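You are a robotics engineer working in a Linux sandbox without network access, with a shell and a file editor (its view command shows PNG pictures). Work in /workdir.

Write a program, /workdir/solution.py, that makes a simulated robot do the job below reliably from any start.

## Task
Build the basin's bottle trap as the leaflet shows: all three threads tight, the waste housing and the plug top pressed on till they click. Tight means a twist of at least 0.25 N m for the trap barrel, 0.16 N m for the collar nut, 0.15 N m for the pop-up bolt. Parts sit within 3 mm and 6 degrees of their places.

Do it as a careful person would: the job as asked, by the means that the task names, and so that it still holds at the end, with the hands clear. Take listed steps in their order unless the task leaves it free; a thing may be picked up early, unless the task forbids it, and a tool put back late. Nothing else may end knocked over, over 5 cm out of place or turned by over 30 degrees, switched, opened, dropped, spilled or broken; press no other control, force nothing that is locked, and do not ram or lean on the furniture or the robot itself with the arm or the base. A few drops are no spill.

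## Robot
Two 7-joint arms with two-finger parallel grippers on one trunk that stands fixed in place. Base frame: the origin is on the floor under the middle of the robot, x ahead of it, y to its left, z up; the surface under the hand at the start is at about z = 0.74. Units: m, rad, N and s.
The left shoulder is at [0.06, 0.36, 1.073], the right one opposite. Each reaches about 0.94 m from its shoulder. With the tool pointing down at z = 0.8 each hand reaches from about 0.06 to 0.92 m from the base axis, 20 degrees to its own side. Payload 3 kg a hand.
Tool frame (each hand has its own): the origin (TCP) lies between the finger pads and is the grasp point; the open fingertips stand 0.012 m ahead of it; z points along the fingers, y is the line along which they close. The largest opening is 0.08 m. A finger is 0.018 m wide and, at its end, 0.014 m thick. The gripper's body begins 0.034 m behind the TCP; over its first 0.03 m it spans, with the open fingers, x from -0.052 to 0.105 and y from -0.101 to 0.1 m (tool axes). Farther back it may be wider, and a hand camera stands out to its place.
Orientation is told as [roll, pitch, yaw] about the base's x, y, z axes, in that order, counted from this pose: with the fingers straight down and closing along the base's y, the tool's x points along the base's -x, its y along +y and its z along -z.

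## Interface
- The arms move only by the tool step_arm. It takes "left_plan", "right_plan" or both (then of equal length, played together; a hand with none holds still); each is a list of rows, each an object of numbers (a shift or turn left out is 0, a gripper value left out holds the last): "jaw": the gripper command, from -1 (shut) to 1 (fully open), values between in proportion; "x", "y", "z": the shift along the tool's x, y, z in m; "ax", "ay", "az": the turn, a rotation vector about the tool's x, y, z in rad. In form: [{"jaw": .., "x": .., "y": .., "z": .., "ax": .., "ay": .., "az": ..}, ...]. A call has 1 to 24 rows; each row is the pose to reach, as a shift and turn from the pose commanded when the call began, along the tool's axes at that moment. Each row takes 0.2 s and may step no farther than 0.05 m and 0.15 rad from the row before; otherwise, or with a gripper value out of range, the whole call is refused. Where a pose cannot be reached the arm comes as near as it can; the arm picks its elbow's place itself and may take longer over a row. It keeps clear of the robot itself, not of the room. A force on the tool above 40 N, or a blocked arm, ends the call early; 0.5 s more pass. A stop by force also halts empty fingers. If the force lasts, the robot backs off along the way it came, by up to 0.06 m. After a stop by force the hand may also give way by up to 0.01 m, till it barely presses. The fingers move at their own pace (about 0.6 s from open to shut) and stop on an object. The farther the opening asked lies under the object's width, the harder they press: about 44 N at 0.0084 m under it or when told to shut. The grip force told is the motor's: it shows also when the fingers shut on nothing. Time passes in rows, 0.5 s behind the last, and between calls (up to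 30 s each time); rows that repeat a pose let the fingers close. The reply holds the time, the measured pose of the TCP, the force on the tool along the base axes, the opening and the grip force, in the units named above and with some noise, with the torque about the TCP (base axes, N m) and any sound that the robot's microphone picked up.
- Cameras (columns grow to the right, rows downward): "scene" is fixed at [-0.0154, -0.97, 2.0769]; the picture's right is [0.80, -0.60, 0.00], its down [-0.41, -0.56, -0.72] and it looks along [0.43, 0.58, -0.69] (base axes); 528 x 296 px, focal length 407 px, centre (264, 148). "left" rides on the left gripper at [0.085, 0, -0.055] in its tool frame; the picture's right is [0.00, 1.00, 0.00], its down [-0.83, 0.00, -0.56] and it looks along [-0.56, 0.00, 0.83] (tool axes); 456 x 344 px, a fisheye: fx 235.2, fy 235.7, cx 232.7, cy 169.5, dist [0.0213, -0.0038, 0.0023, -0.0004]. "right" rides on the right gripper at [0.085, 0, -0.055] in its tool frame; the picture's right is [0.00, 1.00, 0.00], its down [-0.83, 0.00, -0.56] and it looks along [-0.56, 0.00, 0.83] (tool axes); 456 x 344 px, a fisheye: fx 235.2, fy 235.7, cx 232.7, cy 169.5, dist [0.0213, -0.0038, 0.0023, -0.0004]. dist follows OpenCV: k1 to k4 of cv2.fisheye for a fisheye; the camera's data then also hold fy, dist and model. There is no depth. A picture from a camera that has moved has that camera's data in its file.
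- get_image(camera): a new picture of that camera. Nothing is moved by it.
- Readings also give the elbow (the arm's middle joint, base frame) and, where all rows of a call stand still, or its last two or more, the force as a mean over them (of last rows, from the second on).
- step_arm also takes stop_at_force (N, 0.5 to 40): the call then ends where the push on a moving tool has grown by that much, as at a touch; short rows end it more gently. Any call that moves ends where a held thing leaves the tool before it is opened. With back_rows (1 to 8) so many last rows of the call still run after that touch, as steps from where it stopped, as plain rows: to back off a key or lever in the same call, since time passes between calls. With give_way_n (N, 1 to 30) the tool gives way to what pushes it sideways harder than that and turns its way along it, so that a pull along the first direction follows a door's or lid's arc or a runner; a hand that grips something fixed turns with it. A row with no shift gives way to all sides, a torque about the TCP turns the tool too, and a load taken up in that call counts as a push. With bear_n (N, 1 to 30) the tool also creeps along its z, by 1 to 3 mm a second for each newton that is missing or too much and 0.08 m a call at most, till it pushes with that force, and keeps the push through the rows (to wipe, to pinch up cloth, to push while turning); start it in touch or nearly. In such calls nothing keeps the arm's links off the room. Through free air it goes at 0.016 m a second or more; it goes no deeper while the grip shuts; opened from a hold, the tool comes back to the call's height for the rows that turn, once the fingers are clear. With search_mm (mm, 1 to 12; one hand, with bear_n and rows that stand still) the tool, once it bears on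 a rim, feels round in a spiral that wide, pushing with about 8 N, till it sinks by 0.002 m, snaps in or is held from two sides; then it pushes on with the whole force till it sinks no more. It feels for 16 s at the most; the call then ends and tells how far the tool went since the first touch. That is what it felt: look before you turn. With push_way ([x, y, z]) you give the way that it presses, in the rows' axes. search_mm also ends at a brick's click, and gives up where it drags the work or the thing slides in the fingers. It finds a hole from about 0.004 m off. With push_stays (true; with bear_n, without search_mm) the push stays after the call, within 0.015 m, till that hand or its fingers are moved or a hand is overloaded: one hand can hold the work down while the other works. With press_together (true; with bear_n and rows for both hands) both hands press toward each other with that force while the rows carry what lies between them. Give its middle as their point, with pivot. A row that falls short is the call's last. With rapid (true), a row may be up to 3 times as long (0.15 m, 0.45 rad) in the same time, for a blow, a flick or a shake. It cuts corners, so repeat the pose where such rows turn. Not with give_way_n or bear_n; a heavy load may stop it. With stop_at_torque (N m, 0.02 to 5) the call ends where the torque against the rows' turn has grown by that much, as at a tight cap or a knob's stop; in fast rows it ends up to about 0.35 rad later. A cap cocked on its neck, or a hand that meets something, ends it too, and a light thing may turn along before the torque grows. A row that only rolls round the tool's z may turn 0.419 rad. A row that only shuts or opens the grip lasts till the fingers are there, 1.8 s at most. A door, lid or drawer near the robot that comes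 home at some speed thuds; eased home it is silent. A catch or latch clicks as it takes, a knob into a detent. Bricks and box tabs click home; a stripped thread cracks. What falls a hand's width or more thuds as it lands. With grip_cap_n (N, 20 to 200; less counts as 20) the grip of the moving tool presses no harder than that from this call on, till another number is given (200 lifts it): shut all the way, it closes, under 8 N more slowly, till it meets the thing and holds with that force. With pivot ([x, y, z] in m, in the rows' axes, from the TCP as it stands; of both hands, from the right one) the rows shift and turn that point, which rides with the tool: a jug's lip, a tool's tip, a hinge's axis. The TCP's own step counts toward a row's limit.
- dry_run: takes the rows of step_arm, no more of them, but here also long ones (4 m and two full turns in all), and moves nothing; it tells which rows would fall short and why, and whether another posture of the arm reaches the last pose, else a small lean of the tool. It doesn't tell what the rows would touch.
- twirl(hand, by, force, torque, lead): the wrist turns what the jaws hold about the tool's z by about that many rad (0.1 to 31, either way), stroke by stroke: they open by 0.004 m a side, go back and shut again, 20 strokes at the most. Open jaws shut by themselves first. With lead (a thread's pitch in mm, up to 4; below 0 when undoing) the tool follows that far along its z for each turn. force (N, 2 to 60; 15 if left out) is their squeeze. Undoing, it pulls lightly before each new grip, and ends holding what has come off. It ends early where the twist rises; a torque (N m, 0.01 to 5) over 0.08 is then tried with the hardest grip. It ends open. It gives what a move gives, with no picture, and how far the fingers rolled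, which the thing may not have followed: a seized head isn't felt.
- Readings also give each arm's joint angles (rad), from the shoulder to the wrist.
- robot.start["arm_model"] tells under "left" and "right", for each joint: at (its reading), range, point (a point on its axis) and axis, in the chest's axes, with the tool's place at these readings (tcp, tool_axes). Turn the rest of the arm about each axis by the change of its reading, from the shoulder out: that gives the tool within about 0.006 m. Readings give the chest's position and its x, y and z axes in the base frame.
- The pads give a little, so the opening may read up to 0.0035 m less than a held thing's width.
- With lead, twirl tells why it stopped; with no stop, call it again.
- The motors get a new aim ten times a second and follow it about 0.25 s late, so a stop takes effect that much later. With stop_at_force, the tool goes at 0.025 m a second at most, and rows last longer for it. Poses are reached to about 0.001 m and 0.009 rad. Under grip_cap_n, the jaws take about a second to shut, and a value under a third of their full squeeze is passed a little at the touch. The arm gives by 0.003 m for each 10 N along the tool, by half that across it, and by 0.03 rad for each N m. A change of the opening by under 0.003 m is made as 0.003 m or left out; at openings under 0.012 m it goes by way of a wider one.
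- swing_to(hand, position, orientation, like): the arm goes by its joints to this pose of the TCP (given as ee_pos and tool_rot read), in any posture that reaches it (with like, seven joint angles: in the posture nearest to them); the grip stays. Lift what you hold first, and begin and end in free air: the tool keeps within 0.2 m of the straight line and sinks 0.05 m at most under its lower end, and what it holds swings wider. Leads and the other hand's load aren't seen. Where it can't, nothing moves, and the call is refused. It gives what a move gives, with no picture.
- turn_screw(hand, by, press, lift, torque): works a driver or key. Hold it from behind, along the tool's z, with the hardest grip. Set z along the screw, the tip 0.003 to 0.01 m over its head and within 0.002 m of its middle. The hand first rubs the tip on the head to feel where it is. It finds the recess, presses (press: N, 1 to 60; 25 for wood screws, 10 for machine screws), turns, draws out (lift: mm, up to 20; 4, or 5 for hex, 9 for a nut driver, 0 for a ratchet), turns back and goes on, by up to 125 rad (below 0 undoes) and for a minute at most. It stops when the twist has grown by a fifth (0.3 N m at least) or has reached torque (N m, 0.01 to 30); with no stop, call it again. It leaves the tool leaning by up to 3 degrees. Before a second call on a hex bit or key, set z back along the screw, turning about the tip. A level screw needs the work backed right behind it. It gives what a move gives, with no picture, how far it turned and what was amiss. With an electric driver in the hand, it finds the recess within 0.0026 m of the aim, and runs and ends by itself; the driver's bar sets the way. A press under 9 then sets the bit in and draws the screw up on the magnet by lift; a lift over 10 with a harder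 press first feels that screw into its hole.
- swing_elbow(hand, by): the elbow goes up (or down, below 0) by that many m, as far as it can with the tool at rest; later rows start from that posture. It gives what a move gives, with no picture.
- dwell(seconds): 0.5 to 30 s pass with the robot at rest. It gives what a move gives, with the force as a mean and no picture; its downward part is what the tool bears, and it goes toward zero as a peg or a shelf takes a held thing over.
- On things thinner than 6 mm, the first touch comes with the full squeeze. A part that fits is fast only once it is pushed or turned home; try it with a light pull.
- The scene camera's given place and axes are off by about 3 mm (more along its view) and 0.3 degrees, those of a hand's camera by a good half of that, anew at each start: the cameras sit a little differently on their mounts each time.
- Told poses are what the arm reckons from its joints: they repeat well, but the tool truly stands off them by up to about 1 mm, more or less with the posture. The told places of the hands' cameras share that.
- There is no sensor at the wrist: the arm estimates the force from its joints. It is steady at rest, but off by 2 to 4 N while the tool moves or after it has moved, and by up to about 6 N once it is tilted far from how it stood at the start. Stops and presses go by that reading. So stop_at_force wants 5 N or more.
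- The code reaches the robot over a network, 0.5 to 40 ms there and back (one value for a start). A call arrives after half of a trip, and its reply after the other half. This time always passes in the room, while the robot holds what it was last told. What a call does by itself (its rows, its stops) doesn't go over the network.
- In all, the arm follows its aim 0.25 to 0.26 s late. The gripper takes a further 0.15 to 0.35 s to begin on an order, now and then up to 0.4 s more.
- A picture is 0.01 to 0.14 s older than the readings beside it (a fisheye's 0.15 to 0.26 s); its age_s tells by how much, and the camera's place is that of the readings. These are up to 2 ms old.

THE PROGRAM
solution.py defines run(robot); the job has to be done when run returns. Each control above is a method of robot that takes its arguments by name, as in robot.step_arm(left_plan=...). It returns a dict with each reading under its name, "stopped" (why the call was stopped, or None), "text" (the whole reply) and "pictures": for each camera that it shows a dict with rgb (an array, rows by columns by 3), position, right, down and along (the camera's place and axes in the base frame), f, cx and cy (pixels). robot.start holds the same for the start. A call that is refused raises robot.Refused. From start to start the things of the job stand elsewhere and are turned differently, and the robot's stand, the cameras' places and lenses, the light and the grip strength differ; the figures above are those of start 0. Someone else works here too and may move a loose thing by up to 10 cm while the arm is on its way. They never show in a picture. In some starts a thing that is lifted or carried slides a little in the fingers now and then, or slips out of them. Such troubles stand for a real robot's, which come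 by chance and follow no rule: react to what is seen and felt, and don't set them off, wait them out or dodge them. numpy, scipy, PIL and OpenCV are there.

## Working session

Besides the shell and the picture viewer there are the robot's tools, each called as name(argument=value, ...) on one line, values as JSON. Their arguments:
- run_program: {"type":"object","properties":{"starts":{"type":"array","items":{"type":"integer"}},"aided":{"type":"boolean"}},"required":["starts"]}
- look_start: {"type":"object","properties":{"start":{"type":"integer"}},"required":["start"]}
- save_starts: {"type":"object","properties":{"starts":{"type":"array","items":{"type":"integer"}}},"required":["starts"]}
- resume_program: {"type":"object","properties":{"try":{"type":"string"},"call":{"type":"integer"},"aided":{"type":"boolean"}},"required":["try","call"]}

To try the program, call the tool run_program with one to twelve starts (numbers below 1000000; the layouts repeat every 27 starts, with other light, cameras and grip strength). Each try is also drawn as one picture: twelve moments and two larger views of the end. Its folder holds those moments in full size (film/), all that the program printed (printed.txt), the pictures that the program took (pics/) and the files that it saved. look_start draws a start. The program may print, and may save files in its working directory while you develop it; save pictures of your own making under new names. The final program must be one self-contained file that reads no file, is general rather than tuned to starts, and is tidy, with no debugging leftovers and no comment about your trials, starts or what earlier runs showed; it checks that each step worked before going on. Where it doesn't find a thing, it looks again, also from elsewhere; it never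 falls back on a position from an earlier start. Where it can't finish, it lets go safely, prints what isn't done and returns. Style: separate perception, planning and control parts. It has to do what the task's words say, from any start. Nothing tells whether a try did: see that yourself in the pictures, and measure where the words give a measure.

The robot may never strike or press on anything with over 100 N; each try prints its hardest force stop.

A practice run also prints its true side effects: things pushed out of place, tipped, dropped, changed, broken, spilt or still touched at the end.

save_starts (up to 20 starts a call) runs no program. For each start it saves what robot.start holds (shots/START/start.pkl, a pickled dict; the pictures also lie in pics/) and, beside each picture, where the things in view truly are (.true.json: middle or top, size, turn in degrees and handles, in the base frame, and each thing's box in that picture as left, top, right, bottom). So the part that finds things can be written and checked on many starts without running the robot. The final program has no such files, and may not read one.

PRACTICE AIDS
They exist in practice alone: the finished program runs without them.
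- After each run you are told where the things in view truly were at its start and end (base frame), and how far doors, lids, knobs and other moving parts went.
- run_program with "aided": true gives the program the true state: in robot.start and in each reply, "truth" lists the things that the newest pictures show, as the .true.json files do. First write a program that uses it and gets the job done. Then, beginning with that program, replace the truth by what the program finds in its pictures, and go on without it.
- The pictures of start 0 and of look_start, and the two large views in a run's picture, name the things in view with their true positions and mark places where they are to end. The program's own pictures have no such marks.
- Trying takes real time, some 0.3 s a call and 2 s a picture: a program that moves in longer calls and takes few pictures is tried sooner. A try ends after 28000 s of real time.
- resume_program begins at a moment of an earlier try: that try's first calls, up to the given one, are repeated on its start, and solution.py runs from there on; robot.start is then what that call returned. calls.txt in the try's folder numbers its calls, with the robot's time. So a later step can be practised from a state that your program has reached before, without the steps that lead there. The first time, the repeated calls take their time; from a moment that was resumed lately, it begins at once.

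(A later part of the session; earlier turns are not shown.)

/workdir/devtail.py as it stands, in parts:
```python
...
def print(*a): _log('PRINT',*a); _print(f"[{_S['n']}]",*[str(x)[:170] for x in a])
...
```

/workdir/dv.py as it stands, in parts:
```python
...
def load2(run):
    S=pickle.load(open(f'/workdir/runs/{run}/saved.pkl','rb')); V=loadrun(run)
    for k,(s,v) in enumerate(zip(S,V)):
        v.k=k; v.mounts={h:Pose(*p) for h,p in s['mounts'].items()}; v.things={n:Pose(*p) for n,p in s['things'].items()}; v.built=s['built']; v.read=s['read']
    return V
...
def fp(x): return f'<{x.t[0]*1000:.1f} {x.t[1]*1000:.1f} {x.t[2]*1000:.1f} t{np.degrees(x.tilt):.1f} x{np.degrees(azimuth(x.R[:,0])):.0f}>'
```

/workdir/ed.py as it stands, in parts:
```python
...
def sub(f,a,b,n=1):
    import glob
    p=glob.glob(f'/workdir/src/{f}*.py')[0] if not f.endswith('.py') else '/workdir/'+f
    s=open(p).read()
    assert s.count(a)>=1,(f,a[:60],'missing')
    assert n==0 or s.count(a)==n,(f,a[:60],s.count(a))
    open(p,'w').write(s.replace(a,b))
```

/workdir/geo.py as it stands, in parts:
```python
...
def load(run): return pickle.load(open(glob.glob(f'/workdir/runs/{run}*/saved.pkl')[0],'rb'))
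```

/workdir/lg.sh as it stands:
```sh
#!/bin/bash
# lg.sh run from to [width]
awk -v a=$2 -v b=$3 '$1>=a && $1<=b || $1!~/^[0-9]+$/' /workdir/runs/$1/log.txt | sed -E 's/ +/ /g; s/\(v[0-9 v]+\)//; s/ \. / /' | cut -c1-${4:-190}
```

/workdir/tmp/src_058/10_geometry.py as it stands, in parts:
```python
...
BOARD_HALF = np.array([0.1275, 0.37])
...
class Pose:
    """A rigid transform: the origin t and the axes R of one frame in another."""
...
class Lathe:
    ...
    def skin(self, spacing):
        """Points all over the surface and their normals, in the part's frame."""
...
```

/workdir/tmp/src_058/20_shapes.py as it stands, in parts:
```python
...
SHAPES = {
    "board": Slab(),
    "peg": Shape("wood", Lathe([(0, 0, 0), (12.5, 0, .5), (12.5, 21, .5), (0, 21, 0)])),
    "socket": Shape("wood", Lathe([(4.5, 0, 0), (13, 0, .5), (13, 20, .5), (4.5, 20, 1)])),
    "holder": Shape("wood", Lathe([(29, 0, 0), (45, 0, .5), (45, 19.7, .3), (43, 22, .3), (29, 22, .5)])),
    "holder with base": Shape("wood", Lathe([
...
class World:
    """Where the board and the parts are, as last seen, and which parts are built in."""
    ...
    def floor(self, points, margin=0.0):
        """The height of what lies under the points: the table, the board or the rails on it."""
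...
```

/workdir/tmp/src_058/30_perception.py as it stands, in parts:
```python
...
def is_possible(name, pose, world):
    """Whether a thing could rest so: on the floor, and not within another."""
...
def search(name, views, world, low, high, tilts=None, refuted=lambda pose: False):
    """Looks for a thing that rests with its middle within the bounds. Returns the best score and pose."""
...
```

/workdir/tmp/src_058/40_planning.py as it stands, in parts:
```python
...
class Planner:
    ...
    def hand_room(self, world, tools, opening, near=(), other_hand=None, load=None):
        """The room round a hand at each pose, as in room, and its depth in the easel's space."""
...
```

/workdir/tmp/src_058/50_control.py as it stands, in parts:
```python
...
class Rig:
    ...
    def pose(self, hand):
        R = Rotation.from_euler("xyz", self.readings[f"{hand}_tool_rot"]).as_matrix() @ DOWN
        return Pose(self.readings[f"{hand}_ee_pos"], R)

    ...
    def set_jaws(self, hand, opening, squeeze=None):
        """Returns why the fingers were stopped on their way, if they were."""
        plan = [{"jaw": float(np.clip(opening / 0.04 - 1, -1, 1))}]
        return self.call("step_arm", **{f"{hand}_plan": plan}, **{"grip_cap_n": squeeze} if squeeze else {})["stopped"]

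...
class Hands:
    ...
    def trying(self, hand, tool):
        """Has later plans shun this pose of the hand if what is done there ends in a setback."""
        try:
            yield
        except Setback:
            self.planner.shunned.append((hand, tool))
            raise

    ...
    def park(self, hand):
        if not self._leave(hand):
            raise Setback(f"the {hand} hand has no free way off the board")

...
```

```bash
cd /workdir && sed -n 420,470p src/40_planning.py && awk '/^class World/,0' src/20_shapes.py && cat dv.py && cat ed.py && cat mk.py
```

```text
        for targets in chain([planned], spares):
            if targets and np.isfinite(self.put_costs(world, hand, name, grasp, targets, 0.003).min()):
                return targets
        return []

    def handover(self, world, giver, name, given):
        """Where to hold a part out, top foremost, and how the other hand takes it crosswise; None if it can't."""
        toward, best = unit(self.arms[other(giver)].shoulder - self.arms[giver].shoulder), (np.inf, None)
        grasps = [top_grasp(name, azimuth(given.tool.R[:, 1]) + spin, 0.0) for spin in (0, np.pi)]
        for x, z, spin in product((0.46, 0.54), (1.0, 1.08), SPINS):
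            part = Pose([x, 0, z], axes_from(toward, Z) @ turn(spin * Z))
            beside = (part @ given.tool, given.opening)
            giving = self.costs(world, giver, [[beside[0]]], given.opening)[0]
            for grasp in grasps if giving < best[0] else ():
                way = [part @ grasp.tool, (part @ grasp.tool).backed(SIDE_HOVER)]
                cost = giving + self.costs(world, other(giver), [way], grasp.opening, (), beside)[0]
                best = min(best, (cost, (part, grasp)), key=itemgetter(0))
        return best[1]

    def to_trap(self, world, name):
        """The best way to take a part from where it rests straight onto the trap."""
        grasps = placing_grasps(name)
        height = stop_height(name, grasps[0].tool.inverse()) + OVERSHOOT * (name in RINGS)
        return self.carry(world, name, grasps, spun(world.place_for(name, height)))

    def to_free_spot(self, world, name):
        """The best way to take a part to where there is room: standing if it can, else as it rests now."""
        pose, carry = world.things[name], None
        if name in RINGS and world.is_at_trap(pose):
            carry = self.carry(world, name, hanging_grasps(name, pose), self.resting_targets(world, name, pose.R))
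        if carry:
            return carry._replace(targets=[])
        if 0 in RESTS[name]:
            carry = self.carry(world, name, placing_grasps(name), self.resting_targets(world, name, np.eye(3)))
        return carry or self.carry(world, name, shifting_grasps(name, pose),
                                   self.resting_targets(world, name, nearest_rest(name, pose)))

    def will_be_blocked(self, world, name):
        """Whether the trap, grown up to this part's step, will stand in the way of taking it."""
        later = world.before(name)
        if "barrel" in later.built:
            toward = azimuth(world.middle(name) - world.board.t)
            later.things["barrel"] = Pose(later.things["barrel"].t, turn(toward * Z))
        carry = self.to_trap(later, name)
        return carry is None or carry.cost > carry.grasp.cost + 3.0

    def sweep(self, world, hand, name, other_hand=None, hover=HOVER):
        """The widest sweep of a hand round an upright part that it holds from above; None if there is none."""
        foot, best = Pose(world.things[name].t), None
        spins = -np.linspace(0, 2 * np.pi, 48, endpoint=False)
        for pitch in np.radians([0, 4, -4, 8, -8, 13, -13]):
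class World:
    """Where the board and the parts are, as last seen, and which parts are built in."""

    def __init__(self):
        self.board, self.things, self.built = None, {}, []

    def changed(self, **things):
        """A copy in which these things lie elsewhere or, with None, are left out."""
        world = copy.copy(self)
        world.things = {name: pose for name, pose in {**self.things, **things}.items() if pose is not None}
        return world

    def set_board(self, board):
        self.board = board
        self.things.update({name: Pose(board(np.array(place, float))) for name, place in FIXTURES.items()})

    def floor(self, points, margin=0.0):
        """The height of what lies under the points: the table, the board or the rails on it."""
        if self.board is None:
            return np.full(points.shape[:-1], BOARD_Z)
        p = self.board.local(points)
        height = np.full(points.shape[:-1], TABLE_Z)
        for (x, y), half, top in [((0, 0), BOARD_HALF, BOARD_Z), *((at, RAILS_HALF, RAILS_Z) for at in RAILS)]:
            height[(np.abs(p[..., 0] - x) < half[0] + margin) & (np.abs(p[..., 1] - y) < half[1] + margin)] = top
        return height

    def credit(self, points):
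        """How much a find counts at each point: not at all off the table's front or within the leaflet's easel,
        and less just before the leaflet, whose drawings look like the parts."""
        if self.board is None:
            return np.ones(points.shape[:-1])
        x, y, _ = np.moveaxis(self.board.local(points), -1, 0)
        before_leaflet = (x > 0.138) & (y > -0.37) & (y < 0.16)
        return np.where(before_leaflet, 0.72 * (x < 0.19), x > -BOARD_HALF[0] - 0.06)

    def depth_in_floor(self, name, pose):
        """How deep a part's body would stick in its floor. One that is level is borne under its middle."""
        skin, level = pose(SHAPES[name].body), abs(pose.axis[2]) > 0.999
        floor = self.floor(pose(SHAPES[name].middle[None])) if level else self.floor(skin, -0.003)
        return (floor - skin[:, 2]).max()

    def lay(self, name, pose):
        """Notes a loose part's pose: upright if it nearly is, and raised out of its floor if it was seen too low."""
        if pose.tilt < 0.035:
            pose = pose.turned(np.cross(pose.axis, Z), pose(SHAPES[name].middle))
        self.things[name] = squared(name, pose.shifted(np.clip(self.depth_in_floor(name, pose), 0, 0.005) * Z))

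    def others(self, *names):
        return [(name, pose) for name, pose in self.things.items() if name not in names]

    def middle(self, name):
        return self.things[name](SHAPES[name].middle)

    def top(self, name):
        return self.things[name](SHAPES[name].skin)[:, 2].max()

    def stands_plainly(self, name):
        """Whether a part stands upright and well within the board."""
        pose = self.things[name]
        return pose.tilt < 0.1 and (BOARD_HALF - np.abs(self.board.local(pose.t)[:2])).min() > 0.01

    def trap_top(self):
        return max(self.top(name) for name in ("holder", *self.built))

    def loose(self):
        return [name for name in STEPS if name in self.things and name not in self.built]

    def with_trap(self, change):
        """A copy in which the change of pose is made to all the parts that are built in."""
        return self.changed(**{name: change(self.things[name]) for name in self.built})

    def change_trap(self, change):
        self.things.update(self.with_trap(change).things)

    def before(self, name):
        """A copy in which all the steps before this part's are done."""
        world = self.changed()
        world.built = list(STEPS)[:list(STEPS).index(name)]
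        for earlier in world.built:
            if earlier not in self.built:
                world.things[earlier] = world.place_for(earlier, STEPS[earlier].seat)
        return world

    def place_for(self, name, height):
        """The upright pose at this height over the board on the axis of the part that takes this one."""
        taker = STEPS[name].taker
        return Pose(self.things[taker](SHAPES[taker].height * Z)).at_height(BOARD_Z + height)

    def is_at_trap(self, pose):
        return np.linalg.norm((pose.t - self.board.t)[:2]) < 0.03

    def aside(self, name):
        """How far a part's middle is from the trap's axis."""
        return np.linalg.norm((self.middle(name) - self.board.t)[:2])

    def proud(self, name):
        """How far a part stands over its seat."""
        return self.things[name].t[2] - BOARD_Z - STEPS[name].seat

    def is_put_on(self, name):
        """Whether a part sits on the trap, straight and as deep as it goes without being pressed or turned.

        The trap has play in the holder, so a part that has gone deep into its taker may stand farther off.
        """
        step, pose = STEPS[name], self.things[name]
        off = np.linalg.norm((pose.t - self.place_for(name, 0).t)[:2])
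        if name in RINGS:
            straight = off < 0.005 and pose.tilt < (0.2 if name == "washer" else 0.33)
            highest = max(step.entry - 0.002, step.rest + 0.004)
        else:
            straight = off < (0.006 if step.entry > step.rest + 0.005 else 0.003) and pose.tilt < 0.12
            highest = step.rest + 0.0035
        return straight and step.seat - 0.004 < pose.t[2] - BOARD_Z < highest
import glob,pickle,numpy as np,cv2
def build(upto='99'):
    return ''.join(open(f).read() for f in sorted(glob.glob('/workdir/src/*.py')) if f.split('/')[-1][:2]<=upto)
exec(compile(build(),'built','exec'))
TN={'hair sieve':'sieve','base seal':'seal','dip tube':'tube','tube washer':'washer','waste gasket':'gasket','strainer flange':'flange','trap barrel':'barrel','collar nut':'nut','waste housing':'housing','pop-up bolt':'bolt','plug top':'plug','trap base':'base','grey draining board':'holder'}
def rpy2R(r): return Rotation.from_euler('xyz',r).as_matrix()@np.diag([-1.,1,-1])
def tpose(t):
    n=TN[t['name']]; s=SHAPES[n]; c=np.array(t['centre']); y=np.radians(t['yaw'])
    if n=='holder': return Pose([c[0],c[1],BOARD_Z])
    if t['tilt']>60:
        a=heading(y-np.pi/2)*(-1 if n=='bolt' else 1); ti=np.radians(t['tilt']); a=a*np.sin(ti)+Z*np.cos(ti); R=axes_from(a,heading(y))
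    else: R=axes_from(Z,heading(y))
    off=s.middle+(0.0175*X if n=='barrel' else 0)
    P=Pose(c-R@off,R)
    if t['tilt']==0 and abs(P.t[2]-BOARD_Z)<0.0012: P.t[2]=BOARD_Z
    return P
def loadrun(run):
    S=pickle.load(open(f'/workdir/runs/{run}/saved.pkl','rb')); mounts={h:Pose() for h in HANDS}; out=[]
    for s in S:
        h=s['cam']
        if h=='scene': continue
        r=s['read']; v=View(s['pic'],h,Pose(r[h+'_ee_pos'],rpy2R(r[h+'_tool_rot'])),r[h+'_width'],mounts)
        v.name=s['name']; v.rgb=s['pic']['rgb']; v.raw={TN[t['name']]:t for t in (s['truth'] or []) if t['name'] in TN}; v.truth={k:tpose(t) for k,t in v.raw.items()}; out.append(v)
    return out
def draw(v,things,sc=3,crop=None,mask=False,label=''):
    im=np.ascontiguousarray(v.rgb).copy()
    if mask: im[v.open_to<1]=(im[v.open_to<1]*0.7+np.array([60,0,60])).astype(np.uint8)
    im=cv2.resize(im,None,fx=sc,fy=sc,interpolation=cv2.INTER_CUBIC)
    for n,p in things.items():
        c=Contour(v,n,p,things.items())
        for q,w in zip(c.pixels,c.weights):
            cv2.circle(im,tuple(np.rint(((q+0.5)*sc-0.5)*16).astype(int)),16,(255,0,0) if w>0.4 else (255,0,255),-1,cv2.LINE_AA,4)
    if crop is not None:
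        c,r=crop; u=((v.project(c)+0.5)*sc).astype(int); r=int(r*sc); im=np.pad(im,((r,r),(r,r),(0,0)))
        u=np.clip(u,0,np.array(im.shape[1::-1])-2*r); im=im[u[1]:u[1]+2*r,u[0]:u[0]+2*r]
    im=np.ascontiguousarray(im[::-1,::-1]); cv2.putText(im,label,(4,16),0,0.55,(255,255,0),2); return im
def sheet(ims,cols,out='/workdir/tmp/a.png'):
    H=max(i.shape[0] for i in ims);W=max(i.shape[1] for i in ims)
    ims=[np.pad(i,((0,H-i.shape[0]),(0,W-i.shape[1]),(0,0))) for i in ims]
    while len(ims)%cols: ims.append(np.zeros_like(ims[0]))
    cv2.imwrite(out,np.vstack([np.hstack(ims[i:i+cols]) for i in range(0,len(ims),cols)])[:,:,::-1])
def load2(run):
    S=pickle.load(open(f'/workdir/runs/{run}/saved.pkl','rb')); V=loadrun(run)
    for k,(s,v) in enumerate(zip(S,V)):
        v.k=k; v.mounts={h:Pose(*p) for h,p in s['mounts'].items()}; v.things={n:Pose(*p) for n,p in s['things'].items()}; v.built=s['built']; v.read=s['read']
    return V
def wld(v):
    w=World(); w.things=dict(v.things); w.built=list(v.built); w.board=Pose(w.things['holder'].t,turn(Z*(azimuth(w.things['peg'].t-w.things['holder'].t)-np.arctan2(.32,.06)))); return w
def byname(V,*ns): return [next(v for v in V if int(v.name)==n) for n in ns]
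def start_of(run):
    return pickle.load(open(sorted(glob.glob(f'/workdir/runs/{run}/state*.pkl'))[0],'rb'))['start']
def fp(x): return f'<{x.t[0]*1000:.1f} {x.t[1]*1000:.1f} {x.t[2]*1000:.1f} t{np.degrees(x.tilt):.1f} x{np.degrees(azimuth(x.R[:,0])):.0f}>'
import sys
def sub(f,a,b,n=1):
    import glob
    p=glob.glob(f'/workdir/src/{f}*.py')[0] if not f.endswith('.py') else '/workdir/'+f
    s=open(p).read()
    assert s.count(a)>=1,(f,a[:60],'missing')
    assert n==0 or s.count(a)==n,(f,a[:60],s.count(a))
    open(p,'w').write(s.replace(a,b))
import sys,glob
src=''.join(open(f).read() for f in sorted(glob.glob('/workdir/src/*.py')))
if sys.argv[1]=='dev':
    res=sys.argv[2] if len(sys.argv)>2 and sys.argv[2]!='-' else None
    src+=f'\nRESUME={res!r}\n'+open('/workdir/devtail.py').read()
    if len(sys.argv)>3: src+='\n'+open(sys.argv[3]).read()
open('/workdir/solution.py','w').write(src); compile(src,'s','exec')
```

```bash
cd /workdir && cat > tmp/e.py <<'EOF'
import sys; sys.path.insert(0,'/workdir')
from ed import sub
sub('50','''            rig.set_jaws(hand, opening)
        with self.trying(hand, goal):''','''            self._change_opening(hand, opening)
        with self.trying(hand, goal):''')
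sub('50','''    def _take_route(self, hand, goal, near):''','''    def _change_opening(self, hand, opening):
        """Moves the empty fingers; if a thing is in their way, the hand first leaves the board."""
        rig, before = self.rig, self.rig.width(hand)
        rooms = [self.planner.hand_room(self.world, [rig.pose(hand)], width)[:2]
                 for width in np.linspace(before, opening, 6)]
        if np.min(rooms) < 0.002:
            self.park(hand)
        rig.set_jaws(hand, opening)
        if rig.width(hand) > opening + 0.004 and rig.readings[f"{hand}_finger_force"] > 8:
            rig.set_jaws(hand, before)
            self.park(hand)
            rig.set_jaws(hand, opening)

    def _take_route(self, hand, goal, near):''')
sub('30','''            if found[0] > np.interp(lift, (0.001, 0.0025, 0.007), (0.9, 0.75, 0.6)) * score:
                return found''','''            skin = found[1](shape.skin)
            if (found[0] > np.interp(lift, (0.001, 0.0025, 0.007), (0.9, 0.75, 0.6)) * score
                    and (world.floor(skin, -0.004) - skin[:, 2]).max() < 0.0035):
                return found''')
EOF
python tmp/e.py && ./lg.sh 058_start345 0 400 | grep -v 'travel\|_leave\|look_at\|swing\|feel' | head -40; ls runs/058_start345 | head -30; cat devtail.py
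```

```text
 0 0 survey
 22 19 search holder with base  [0.6, -0.25] [0.93, 0.25] (0) -> (0.4893 <740.0 15.6 750.3 t0.3 x0>) mid[0.74, 0.0158, 0.7783] 
 22 19 search seal  [0.642, 0.1206] [0.702, 0.1806] -> (0.6872 <672.0 151.7 759.9 t2.3 x-0>) mid[0.672, 0.1516, 0.7623] TRUTH [0.672, 0.155, 0.759] t0 y-90.0 
 22 19 search gasket  [0.642, -0.2394] [0.702, -0.1794] -> (0.6025 <671.3 -207.3 755.0 t0.4 x-0>) mid[0.6713, -0.2072, 0.758] TRUTH [0.672, -0.205, 0.76] t0 y-90.0 
 49 56 search sieve  [0.513, -0.452] [0.968, 0.488] -> (0.7081 <667.6 246.0 748.7 t1.2 x-0>) mid[0.6678, 0.2466, 0.7777] TRUTH [0.668, 0.247, 0.777] t0 y-87.0 
 49 56 search washer  [0.513, -0.452] [0.968, 0.488] -> (0.7473 <711.4 89.1 747.3 t1.6 x0>) mid[0.7114, 0.0892, 0.7507] TRUTH [0.711, 0.09, 0.751] t0 y-117.0 
 49 56 search bolt  [0.513, -0.452] [0.968, 0.488] -> (0.6383 <771.9 -148.3 759.0 t90.4 x26>) mid[0.7433, -0.1575, 0.7588] TRUTH [0.744, -0.157, 0.759] t90 y-43.0 
 49 56 refit barrel <589.6 80.1 768.2 t92.9 x-6>  -> (0.5515 <589.9 80.1 769.8 t93.0 x-6>) mid[0.603, 0.0426, 0.7651] TRUTH [0.603, 0.043, 0.767] t93 y-7.0 
 49 56 refit barrel <589.6 80.1 768.2 t93.0 x174>  -> (0.5135 <590.2 80.1 769.8 t93.0 x173>) mid[0.5689, 0.0465, 0.7651] TRUTH [0.603, 0.043, 0.767] t93 y-7.0 
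 49 56 refit barrel <589.7 80.1 768.3 t92.8 x173>  -> (0.514 <590.2 80.1 769.8 t93.0 x173>) mid[0.5689, 0.0465, 0.7651] TRUTH [0.603, 0.043, 0.767] t93 y-7.0 
 49 56 refit barrel <589.7 80.1 768.3 t93.0 x-7>  -> (0.5514 <590.0 80.2 769.8 t93.0 x-6>) mid[0.603, 0.0426, 0.7651] TRUTH [0.603, 0.043, 0.767] t93 y-7.0 
 49 56 refit barrel <579.0 15.1 757.1 t75.1 x-12>  -> (0.4474 <579.0 15.1 757.1 t75.1 x-12>) mid[0.6037, 0.0454, 0.7657] TRUTH [0.603, 0.043, 0.767] t93 y-7.0 
 49 56 refit barrel <579.0 15.1 757.1 t93.0 x169>  -> (0.2851 <580.1 11.5 770.1 t93.0 x178>) mid[0.5643, 0.048, 0.7653] TRUTH [0.603, 0.043, 0.767] t93 y-7.0 
 49 56 refit barrel <589.7 80.1 768.3 t92.9 x173>  -> (0.5133 <590.2 80.1 769.8 t93.0 x173>) mid[0.5689, 0.0465, 0.7651] TRUTH [0.603, 0.043, 0.767] t93 y-7.0 
 49 56 refit barrel <589.7 80.1 768.3 t93.0 x-7>  -> (0.5518 <589.9 80.2 769.8 t93.0 x-6>) mid[0.603, 0.0426, 0.7651] TRUTH [0.603, 0.043, 0.767] t93 y-7.0 
 49 56 refit barrel <589.6 80.1 768.1 t92.8 x-6>  -> (0.5514 <590.0 80.2 769.8 t93.0 x-6>) mid[0.603, 0.0426, 0.7651] TRUTH [0.603, 0.043, 0.767] t93 y-7.0 
 49 56 refit barrel <589.6 80.1 768.1 t93.0 x174>  -> (0.5139 <590.2 80.1 769.8 t93.0 x173>) mid[0.5689, 0.0465, 0.7651] TRUTH [0.603, 0.043, 0.767] t93 y-7.0 
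 49 56 refit barrel <589.7 80.1 768.3 t92.8 x173>  -> (0.514 <590.2 80.1 769.8 t93.0 x173>) mid[0.5689, 0.0465, 0.7651] TRUTH [0.603, 0.043, 0.767] t93 y-7.0 
 49 56 refit barrel <589.7 80.1 768.3 t93.0 x-7>  -> (0.5515 <590.0 80.2 769.8 t93.0 x-6>) mid[0.603, 0.0426, 0.7651] TRUTH [0.603, 0.043, 0.767] t93 y-7.0 
 49 56 refit barrel <580.6 13.0 771.9 t97.4 x-10>  -> (0.3592 <581.3 11.6 770.0 t93.0 x-8>) mid[0.6029, 0.045, 0.7653] TRUTH [0.603, 0.043, 0.767] t93 y-7.0 
 49 56 refit barrel <580.6 13.0 771.9 t93.0 x170>  -> (0.3051 <583.4 8.5 769.7 t84.7 x172>) mid[0.5708, 0.0465, 0.7703] TRUTH [0.603, 0.043, 0.767] t93 y-7.0 
 49 56 refit barrel <589.6 80.1 768.2 t92.9 x-6>  -> (0.5515 <589.9 80.2 769.8 t93.0 x-6>) mid[0.603, 0.0426, 0.7651] TRUTH [0.603, 0.043, 0.767] t93 y-7.0 
 49 56 refit barrel <589.6 80.1 768.2 t93.0 x174>  -> (0.5136 <590.2 80.1 769.8 t93.0 x173>) mid[0.5689, 0.0465, 0.7651] TRUTH [0.603, 0.043, 0.767] t93 y-7.0 
 49 56 search barrel  [0.513, -0.452] [0.968, 0.488] -> (0.3504 <591.3 7.8 763.6 t84.3 x-5>) mid[0.6123, 0.0418, 0.7656] TRUTH [0.603, 0.043, 0.767] t93 y-7.0 cpu249
 49 56 search housing  [0.513, -0.452] [0.968, 0.488] -> (0.6832 <805.8 -63.6 747.8 t0.8 x-0>) mid[0.806, -0.0638, 0.7688] TRUTH [0.806, -0.063, 0.769] t0 y-98.0 cpu3
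 49 56 search nut  [0.513, -0.452] [0.968, 0.488] -> (0.7405 <732.2 -84.1 747.3 t0.3 x-0>) mid[0.7322, -0.084, 0.7578] TRUTH [0.732, -0.083, 0.758] t0 y-95.0 cpu3
 49 56 search flange  [0.513, -0.452] [0.968, 0.488] -> (0.6275 <826.8 -160.3 747.2 t0.3 x-0>) mid[0.8268, -0.1603, 0.7567] TRUTH [0.827, -0.159, 0.757] t0 y91.0 cpu3
 49 56 search tube  [0.513, -0.452] [0.968, 0.488] -> (0.7057 <849.7 357.4 749.4 t0.4 x-0>) mid[0.85, 0.3576, 0.7984] TRUTH [0.851, 0.358, 0.797] t0 y-128.0 cpu3
 49 56 search plug  [0.513, -0.452] [0.968, 0.488] -> (0.6937 <751.5 -319.9 747.9 t6.1 x0>) mid[0.7521, -0.3208, 0.7583] TRUTH [0.752, -0.32, 0.758] t0 y14.0 
 49 56 ===== base real1128 cpu269
 49 56 to_trap washer -> None 
 49 56 move_aside washer
 49 56 inspect washer
 49 56 to_free_spot -> Carry(0.1 left G<8.6 14.9 15.8 t180.0 x150>w0.0048) 
 56 97 refit washer <711.4 89.2 747.9 t0.0 x0>  -> (0.7751 <711.2 89.1 747.9 t0.0 x0>) mid[0.7112, 0.0891, 0.7513] TRUTH [0.711, 0.09, 0.751] t0 y-117.0 
 59 99 refit washer <711.2 89.1 747.9 t0.0 x0>  -> (0.7839 <710.9 89.2 747.9 t0.0 x0>) mid[0.7109, 0.0892, 0.7513] TRUTH [0.711, 0.09, 0.751] t0 y-117.0 
 59 99 take left washer G<8.6 14.9 15.8 t180.0 x150>w0.0048
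 65 108 grip left 0.0048 20 -> None w0.0045 f21.6 
 67 110 fit_held washer <-0.0 -17.2 15.8 t180.0 x150>  -> (0.6244 <-0.2 -17.2 15.7 t179.9 x150>) d[-0.0002, -0.0, -0.0001] a0.002 mid[0.7106, 0.0889, 0.7809] TRUTH [0.711, 0.089, 0.781] t0 y
 67 110 hold_as left <-0.2 -17.2 15.7 t179.9 x150>
calls.txt
film
film.png
log.txt
pics
printed.txt
saved.pkl
solution.py
state109.pkl
state140.pkl
state194.pkl
state286.pkl
state352.pkl
state49.pkl
state74.pkl


# ---- dev ----
import pickle, traceback, functools
_S=dict(n=0,saved=[],depth=0,rig=None,truth={},t0=time.time()); _F=open('log.txt','w')
_TN={'hair sieve':'sieve','base seal':'seal','dip tube':'tube','tube washer':'washer','waste gasket':'gasket','strainer flange':'flange','trap barrel':'barrel','collar nut':'nut','waste housing':'housing','pop-up bolt':'bolt','plug top':'plug','trap base':'base'}
def _f(x):
    if isinstance(x,Pose): return f'<{x.t[0]*1000:.1f} {x.t[1]*1000:.1f} {x.t[2]*1000:.1f} t{np.degrees(x.tilt):.1f} x{np.degrees(azimuth(x.R[:,0])):.0f}>'
    if isinstance(x,(float,np.floating)): return f'{x:.4g}'
    if isinstance(x,np.ndarray): return str(np.round(x,4).tolist())
    if isinstance(x,Carry): return f'Carry({x.cost:.1f} {x.hand} {_f(x.grasp)})'
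    if isinstance(x,Grasp): return f'G{_f(x.tool)}w{x.width}'
    if isinstance(x,(tuple,list)): return '('+' '.join(map(_f,x))+')' if len(x)<7 else f'[{len(x)}]'
    if isinstance(x,View): return f'v{x.k}'
    if isinstance(x,(str,int,bool,np.bool_)) or x is None: return str(x)
    return '.'
def _log(*a):
    r=_S['rig']; _F.write(f"{_S['n']:4d} {r.readings['time_s'] if r else 0:6.0f} "+' '*_S['depth']+' '.join(map(_f,a))+'\n'); _F.flush()
_print=print
def print(*a): _log('PRINT',*a); _print(f"[{_S['n']}]",*[str(x)[:170] for x in a])
def _tr(n):
    t=_S['truth'].get(n)
    return f"TRUTH {t['centre']} t{t['tilt']} y{t['yaw']}" if t else ''
def _trace(owner,name,after=None,enter=True):
    f=owner[name] if isinstance(owner,dict) else getattr(owner,name)
    def g(*a,**k):
        args=a if isinstance(owner,dict) else a[1:]
        if enter: _log(name,*args)
        _S['depth']+=1; t=time.process_time()
        try: r=f(*a,**k)
        finally: _S['depth']-=1
        t=time.process_time()-t
        if not enter: _log(name,*args,'->',r,after(a,r) if after else '',f'cpu{t:.0f}' if t>2 else '')
        return r
    owner.__setitem__(name,g) if isinstance(owner,dict) else setattr(owner,name,g)
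_call=Rig.call
def _c(self,control,**k):
    _S['n']+=1; _S['rig']=self; r=_call(self,control,**k)
    if r.get('stopped') and 'as was asked' not in r['stopped']: _log('STOPPED',r['stopped'])
    for l in r['text'].split('\n'):
        if 'heard' in l or 'fall short' in l: _log('TEXT',l[:220])
    return r
Rig.call=_c
_look=Rig.look
def _l(self,hand):
    v=_look(self,hand); v.k=len(_S['saved']); R=self.readings
    _S['truth']={_TN[t['name']]:t for t in R.get('truth') or [] if t['name'] in _TN}
    _S['saved'].append(dict(name=str(_S['n']),cam=hand,pic=R['pictures'][hand],truth=R.get('truth'),read={k:x for k,x in R.items() if k.startswith(hand)},
        things={k:(p.t,p.R) for k,p in _S['job'].world.things.items()},built=list(_S['job'].world.built),mounts={h:(m.t,m.R) for h,m in self.mounts.items()}))
    return v
Rig.look=_l
def _mid(a,r):
    if r[1] is None: return ''
    off=SHAPES[a[0]].middle+(0.0175*X if a[0]=='barrel' else 0); return f'mid{_f(r[1](off))} '+_tr(a[0])
def _held(a,r):
    off=SHAPES[a[0]].middle+(0.0175*X if a[0]=='barrel' else 0); d=a[1].gap(r[1]); return f'd{_f(r[1].t-a[1].t)} a{d[1]:.3f} mid{_f((a[2][0].tool@r[1])(off))} '+_tr(a[0])
G=globals()
for n in('refit','fit_on_trap','search'): _trace(G,n,_mid,False)
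_trace(G,'fit_held',_held,False); _trace(G,'fit_slid',_held,False); _trace(G,'thread_ripple',None,False)
_trace(Rig,'feel',lambda a,r:f'at{_f(a[0].pose(a[1]))} F{_f(a[0].force(a[1]))}',False)
_trace(Rig,'grip',lambda a,r:f"w{a[0].width(a[1])} f{a[0].readings[a[1]+'_finger_force']}",False)
_trace(Rig,'push',lambda a,r:f'z{a[0].pose(a[1]).t[2]:.4f} F{_f(a[0].force(a[1]))}',False)
_trace(Rig,'strains',None,False); _trace(Hands,'sink',None,False); _trace(G,'fit_lean',None,False); _trace(Rig,'swing')
for n in('to_trap','to_free_spot','outlet_turn'): _trace(Planner,n,None,False)
for n in('travel','_leave','take','let_go','lower','press','wind','twist','pass_over','hook_over','hold_as'): _trace(Hands,n)
for n in('survey','relocate','find','inspect','look_at'): _trace(Scout,n)
for n in('recover','move_aside','set_down','put_on','press_on','turn_part','tighten','hold_trap','release_trap','turn_over','straighten','check_last_step'): _trace(Job,n)
_trace(Scout,'aim_at',lambda a,r:_f(a[0].world.things[a[1]])+_tr(a[1]),False)
_install=Job.install
def _i(self,name):
    _log('=====',name,f"real{time.time()-_S['t0']:.0f} cpu{time.process_time():.0f}"); _dump(self); return _install(self,name)
_tighten=Job.tighten
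def _t(self,name): _dump(self); return _tighten(self,name)
Job.tighten=_t
def _dump(self):
    w=self.world; P=lambda p:(p.t,p.R)
    pickle.dump(dict(things={k:P(p) for k,p in w.things.items()},board=P(w.board),built=w.built,mounts={h:P(m) for h,m in self.rig.mounts.items()},done=self.done,fastened=self.fastened,at_work=self.hands.at_work,inspected=self.scout.inspected,start=_S['start'],n=_S['n'],readings={k:x for k,x in self.rig.readings.items() if k not in('pictures','truth')}),open(f"state{_S['n']}.pkl",'wb'))
Job.install=_i
def run(robot):
    st=pickle.load(open(RESUME,'rb')) if RESUME else None
    if st:
        for k,x in {**st['readings'],**st['start']}.items(): robot.start.setdefault(k,x)
    _S['start']={k:robot.start[k] for k in('arm_model','chest position','chest axes')}
    job=_S['job']=Job(robot); _S['rig']=job.rig
    try:
        try:
            if st:
                w=job.world; w.board=Pose(*st['board']); w.things.update({k:Pose(*p) for k,p in st['things'].items()}); w.built+=st['built']; job.done+=st['done']; job.fastened|=st.get('fastened',set())
                job.rig.mounts.update({h:Pose(*p) for h,p in st['mounts'].items()}); job.hands.at_work.update(st['at_work']); job.scout.inspected|=st['inspected']; _S['n']=st['n']
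                if 'EXTRA' in G: EXTRA(job)
                for name in STEPS:
                    if name not in job.done: job.attempt(lambda:job.build_up_to(name),f'fitting the {name}')
            else: job.build()
        except Setback as s: print(f'Stopping: {s}')
        job.finish()
    except Exception: _print(traceback.format_exc()[-900:]); _log(traceback.format_exc())
    finally: pickle.dump(_S['saved'],open('saved.pkl','wb'))
```

```bash
cd /workdir && cat > tmp/t2.py <<'EOF'
exec(open('/workdir/dv.py').read())
V=load2('058_start345')
print([v.name for v in V][:20])
st=pickle.load(open('/workdir/runs/058_start345/state49.pkl','rb'))
w=World(); w.board=Pose(*st['board']); w.things={k:Pose(*p) for k,p in st['things'].items()}
mounts={h:Pose(*p) for h,p in st['mounts'].items()}
views=V[:6]
for v in views: v.mounts=mounts
print(w.things.keys(), fp(w.board))
t=time.process_time()
lo,hi=w.board.t[:2] - BOARD_HALF - 0.1, w.board.t[:2] + BOARD_HALF + 0.1
s,p=search('barrel',views,w,lo,hi)
print(s,fp(p),p(SHAPES['barrel'].middle+0.0175*X),time.process_time()-t, is_possible('barrel',p,w))
skin=p(SHAPES['barrel'].skin); print((w.floor(skin,-0.004)-skin[:,2]).max())
EOF
python tmp/t2.py; awk '/^def search/,/^def find_board/' src/30_perception.py; awk '/^def either_way/,/^def fit_held/' src/30_perception.py
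```

```text
['5', '8', '11', '16', '19', '22', '25', '28', '31', '34', '40', '43', '46', '49', '56', '59', '67', '74', '78', '81']
dict_keys(['holder', 'peg', 'socket', 'base', 'seal', 'gasket', 'sieve', 'washer', 'bolt', 'housing', 'nut', 'flange', 'tube', 'plug']) <740.5 18.0 748.0 t0.0 x-0>
0.5664387602098668 <589.8 80.2 769.6 t92.5 x-6> [0.60329059 0.04259834 0.76699457] 88.109601146 True
0.000299412147367617
def search(name, views, world, low, high, tilts=None, refuted=lambda pose: False):
    """Looks for a thing that rests with its middle within the bounds. Returns the best score and pose."""
    best, others = (0.0, None), world.others(name)
    for tilt in tilts or RESTS[name]:
        rests = list(resting_poses(name, tilt))
        todo, guesses = patches(name, rests[0], views, world, low, high), []
        while todo:
            count = len(todo) if len(rests) == 1 else 1 if best[0] == 0 and len(todo) > 12 else 3
            guesses += [guess for patch in todo[:count] for guess in guesses_in(name, rests, patch)]
            todo, guesses = todo[count:], sorted(guesses, key=lambda guess: -guess[0])
            for _ in range(6 if len(rests) == 1 or not todo else 2):
                if not guesses or guesses[0][0] < max(0.07, 0.25 * best[0]):
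                    break
                guess = guesses.pop(0)[1]
                near = best_views(views, guess(SHAPES[name].middle), 4)
                score, pose = settle(name, sharpen(name, guess, near[:3], others, 0.003, 0.16), near, others)
                if name == "barrel" and score > DOUBTFUL:
                    score, pose = either_way(name, pose, near, world)
                in_view = max((view.shows(pose(SHAPES[name].skin)).mean() for view in near), default=0)
                score *= min(1.5 * in_view, 1) * float(world.credit(pose(SHAPES[name].middle)))
                if score > best[0] and is_possible(name, pose, world) and not refuted(pose):
                    best = (score, pose)
            if best[0] > SURE:
                return best
    return best


def find_board(views, low, high):
def either_way(name, pose, views, world):
    """The fit of a pose or that of its reverse, whichever explains more of the pictures' edges.

    The reverse lies end for end; the barrel's has the outlet on the other side.
    """
    def merit(found):
        return found[0] * sum(Contour(view, name, found[1]).weights.sum() for view in views) ** 0.3

    if name == "barrel":
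        reverse = Pose(pose.t, nearest_rest(name, pose.turned(np.pi * pose.axis, pose.t)))
    else:
        reverse = end_for_end(name, pose)
    return max((refit(name, way, views, world) for way in (pose, reverse)), key=merit)


def fit_held(name, guess, views):
```

```bash
cd /workdir && cat tmp/t.py | head -40; ./lg.sh 058_start335 0 400 170 | grep -v 'travel\|_leave\|look_at\|swing\|feel' | grep -n 'barrel\|PRINT' | cut -c1-200 | sed -n '12,60p'; grep -n "SPINS" src/*.py | head -3
```

```text
exec(open('/workdir/dv.py').read())
V=load2('058_start335'); v=byname(V,121)[0] if any(int(x.name)==121 for x in V) else None
v=[x for x in V if int(x.name)<=118][-1]; w=wld(v); P=Planner(start_of('058_start335'))
s,p=refit('barrel',w.things['barrel'],[x for x in V if int(x.name)<=118][-2:],w); w.lay('barrel',p); print(fp(w.things['barrel']))
print({k:fp(p) for k,p in w.things.items() if k in('peg','tube','sieve','washer')})
pose=w.things['barrel']; rest=w.changed(barrel=None); alone=w.changed(**dict.fromkeys(set(w.things)-{'barrel'}))
rows=[]
for kind,G in(('place',placing_grasps('barrel')),('shift',shifting_grasps('barrel',pose))):
    for g in G:
        t=pose@g.tool
        if t.axis[2]>-0.4: continue
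        way=[t,t.shifted(0.03*Z),*map(t.backed,(0.005,0.011,0.02,HOVER))]
        ti,wi,ea=P.hand_room(rest,way,g.opening,['barrel']); own=P.hand_room(alone,[t],g.opening,['barrel'])[0][0]
        ac=P.arm_costs(rest,'left',[way[0],way[-1]]); d=np.linalg.norm(t.backed(WRIST).t-P.arms['left'].shoulder)
        rows.append((min(ti.min(),wi.min(),own),kind,fp(g.tool),g.width,round(ti.min()*1e3,1),round(wi.min()*1e3,1),round(own*1e3,1),round(ea.max()*1e3),np.round(ac,1),round(d,3),round(t.axis[2],2)))
for r in sorted(rows,key=lambda r:-r[0]):
    if r[0]>-0.004 and (np.isfinite(r[8]).all() or r[0]>0): print(*r[1:])
sheet([draw(x,{'barrel':pose},1.6) for x in [x for x in V if int(x.name)<=118][-2:]],2)
19: 49 56 refit barrel <938.9 -252.4 756.2 t93.0 x160>  -> (0.2535 <935.4 -248.6 770.1 t93.0 x159>) mid[0.9065, -0.2759, 0.7653] TRUTH [0.877, 0.276, 0.77] t94 y36.0 
20: 49 56 refit barrel <842.1 296.3 776.4 t94.0 x36>  -> (0.5416 <840.6 295.2 778.3 t94.7 x38>) mid[0.8746, 0.2762, 0.7691] TRUTH [0.877, 0.276, 0.77] t94 y36.0 
21: 49 56 refit barrel <842.1 296.3 776.4 t93.0 x-144>  -> (0.3546 <841.3 296.3 777.5 t93.0 x-147>) mid[0.8469, 0.2569, 0.7727] TRUTH [0.877, 0.276, 0.77] t94 y36.0 
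22: 49 56 refit barrel <920.9 -320.3 781.0 t95.3 x-19>  -> (0.3698 <921.0 -320.3 780.9 t95.3 x-19>) mid[0.9491, -0.2922, 0.7767] TRUTH [0.877, 0.276, 0.77] t94 y36.0 
23: 49 56 refit barrel <920.9 -320.3 781.0 t93.0 x161>  -> (0.3272 <921.7 -320.5 781.4 t95.2 x162>) mid[0.9169, -0.2812, 0.7759] TRUTH [0.877, 0.276, 0.77] t94 y36.0 
24: 49 56 refit barrel <909.2 -303.0 777.0 t98.2 x-22>  -> (0.3492 <913.2 -303.7 773.7 t96.9 x-18>) mid[0.9354, -0.2734, 0.76] TRUTH [0.877, 0.276, 0.77] t94 y36.0 
25: 49 56 refit barrel <909.2 -303.0 777.0 t93.0 x160>  -> (0.3184 <913.3 -302.9 771.8 t95.0 x165>) mid[0.9061, -0.2637, 0.7674] TRUTH [0.877, 0.276, 0.77] t94 y36.0 
26: 49 56 search barrel  [0.5112, -0.5011] [0.9662, 0.4389] -> (0.5417 <840.6 295.2 778.3 t94.7 x38>) mid[0.8746, 0.2762, 0.7691] TRUTH [0.877, 0.276, 0.77] t94 y36.0 cpu217
72: 112 179 ===== barrel real1189 cpu264
73: 112 179 inspect barrel
74: 118 187 refit barrel <840.6 295.2 778.7 t94.7 x38>  -> (0.6042 <842.8 296.7 777.4 t94.1 x36>) mid[0.8764, 0.2767, 0.7688] TRUTH [0.877, 0.276, 0.77] t94 y36.0 
75: 118 187 refit barrel <842.8 296.7 777.4 t94.1 x36>  -> (0.6039 <842.8 296.7 777.4 t94.1 x36>) mid[0.8764, 0.2767, 0.7688] TRUTH [0.877, 0.276, 0.77] t94 y36.0 
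76: 118 187 refit barrel <842.8 296.7 777.4 t93.0 x-144>  -> (0.4831 <843.2 296.2 777.2 t93.0 x-146>) mid[0.8494, 0.2569, 0.7725] TRUTH [0.877, 0.276, 0.77] t94 y36.0 
77: 118 187 to_trap barrel -> None 
78: 118 187 move_aside barrel
79: 118 187 inspect barrel
84: 118 187 PRINT While fitting the barrel: no hand has room there
86: 118 187 relocate barrel <842.8 296.7 778.0 t94.1 x36>
87: 118 187 find barrel <842.8 296.7 778.0 t94.1 x36>
88: 124 198 refit barrel <777.6 383.3 777.5 t96.5 x84>  -> (0.417 <777.4 383.4 783.0 t93.6 x82>) mid[0.744, 0.4039, 0.775] TRUTH [0.877, 0.276, 0.77] t94 y36.0 
89: 124 198 refit barrel <777.6 383.3 777.5 t93.0 x-96>  -> (0.3403 <777.5 384.6 784.7 t93.5 x-96>) mid[0.7399, 0.3714, 0.7812] TRUTH [0.877, 0.276, 0.77] t94 y36.0 
90: 124 198 refit barrel <777.6 383.0 779.7 t93.7 x83>  -> (0.4064 <777.4 383.5 785.2 t93.5 x82>) mid[0.7439, 0.4038, 0.7768] TRUTH [0.877, 0.276, 0.77] t94 y36.0 
91: 124 198 refit barrel <777.6 383.0 779.7 t93.0 x-97>  -> (0.3391 <777.7 387.9 783.5 t93.5 x-96>) mid[0.7402, 0.3746, 0.7788] TRUTH [0.877, 0.276, 0.77] t94 y36.0 
92: 124 198 refit barrel <842.3 296.1 776.3 t94.2 x37>  -> (0.5862 <841.1 297.2 778.1 t94.4 x36>) mid[0.8746, 0.2773, 0.7689] TRUTH [0.877, 0.276, 0.77] t94 y36.0 
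93: 124 198 refit barrel <842.3 296.1 776.3 t93.0 x-143>  -> (0.3815 <841.2 297.3 777.5 t93.0 x-146>) mid[0.847, 0.258, 0.7727] TRUTH [0.877, 0.276, 0.77] t94 y36.0 
94: 124 198 refit barrel <842.5 296.0 775.9 t93.8 x-146>  -> (0.3836 <841.2 297.3 777.5 t93.0 x-146>) mid[0.8471, 0.258, 0.7727] TRUTH [0.877, 0.276, 0.77] t94 y36.0 
95: 124 198 refit barrel <842.5 296.0 775.9 t93.0 x34>  -> (0.5898 <841.0 297.2 778.3 t94.5 x37>) mid[0.8746, 0.2775, 0.7692] TRUTH [0.877, 0.276, 0.77] t94 y36.0 
96: 124 198 search barrel  [0.7331, 0.1371] [0.9931, 0.3971] -> (0.5898 <841.0 297.2 778.3 t94.5 x37>) mid[0.8746, 0.2775, 0.7692] TRUTH [0.877, 0.276, 0.77] t94 y36.0 cpu14
97: 124 198 ===== barrel real1228 cpu283
98: 124 198 inspect barrel
99: 130 217 refit barrel <841.0 297.2 778.6 t94.5 x37>  -> (0.59 <841.9 296.4 777.3 t93.9 x36>) mid[0.8758, 0.2768, 0.7692] TRUTH [0.877, 0.276, 0.77] t94 y36.0 
100: 130 217 refit barrel <841.9 296.4 777.3 t93.9 x36>  -> (0.5893 <841.9 296.4 777.4 t93.9 x36>) mid[0.8758, 0.2768, 0.7692] TRUTH [0.877, 0.276, 0.77] t94 y36.0 
101: 130 217 refit barrel <841.9 296.4 777.3 t93.0 x-144>  -> (0.3415 <842.2 296.3 777.1 t93.8 x-145>) mid[0.8483, 0.2569, 0.7733] TRUTH [0.877, 0.276, 0.77] t94 y36.0 
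102: 130 217 to_trap barrel -> None 
103: 130 217 move_aside barrel
104: 130 217 inspect barrel
109: 130 217 PRINT While fitting the barrel: no hand has room there
111: 130 217 relocate barrel <841.9 296.4 777.9 t93.9 x36>
112: 130 217 find barrel <841.9 296.4 777.9 t93.9 x36>
113: 136 229 refit barrel <841.8 296.1 776.6 t94.7 x37>  -> (0.5714 <840.8 296.0 778.2 t94.5 x38>) mid[0.875, 0.2772, 0.7693] TRUTH [0.877, 0.276, 0.77] t94 y36.0 
114: 136 229 refit barrel <841.8 296.1 776.6 t93.0 x-143>  -> (0.4101 <842.3 296.1 777.5 t93.0 x-145>) mid[0.8492, 0.257, 0.7727] TRUTH [0.877, 0.276, 0.77] t94 y36.0 
115: 136 229 refit barrel <842.4 296.2 776.2 t94.1 x-146>  -> (0.4089 <842.2 296.1 777.5 t93.0 x-145>) mid[0.8492, 0.2569, 0.7727] TRUTH [0.877, 0.276, 0.77] t94 y36.0 
116: 136 229 refit barrel <842.4 296.2 776.2 t93.0 x34>  -> (0.4771 <841.2 295.9 777.5 t93.0 x37>) mid[0.8764, 0.2775, 0.7727] TRUTH [0.877, 0.276, 0.77] t94 y36.0 
117: 136 229 search barrel  [0.7325, 0.137] [0.9925, 0.397] -> (0.5714 <840.8 296.0 778.2 t94.5 x38>) mid[0.875, 0.2772, 0.7693] TRUTH [0.877, 0.276, 0.77] t94 y36.0 cpu10
118: 136 229 ===== barrel real1265 cpu298
119: 136 229 inspect barrel
120: 142 245 refit barrel <840.8 296.0 778.3 t94.5 x38>  -> (0.5676 <842.5 296.6 777.2 t93.5 x37>) mid[0.8763, 0.2769, 0.7687] TRUTH [0.877, 0.276, 0.77] t94 y36.0 
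121: 142 245 refit barrel <842.5 296.6 777.2 t93.5 x37>  -> (0.5679 <842.5 296.6 777.2 t93.5 x36>) mid[0.8763, 0.2769, 0.7687] TRUTH [0.877, 0.276, 0.77] t94 y36.0 
122: 142 245 refit barrel <842.5 296.6 777.2 t93.0 x-144>  -> (0.4592 <842.7 296.4 777.2 t93.0 x-145>) mid[0.8492, 0.2572, 0.7724] TRUTH [0.877, 0.276, 0.77] t94 y36.0 
src/10_geometry.py:30:SPINS = np.linspace(0, 2 * np.pi, 24, endpoint=False)
src/10_geometry.py:119:def spun(pose, spins=SPINS):
src/30_perception.py:358:            hanging = [high.turned(0.01 / SHAPES[name].radius * heading(spin), high.t) for spin in SPINS]
```

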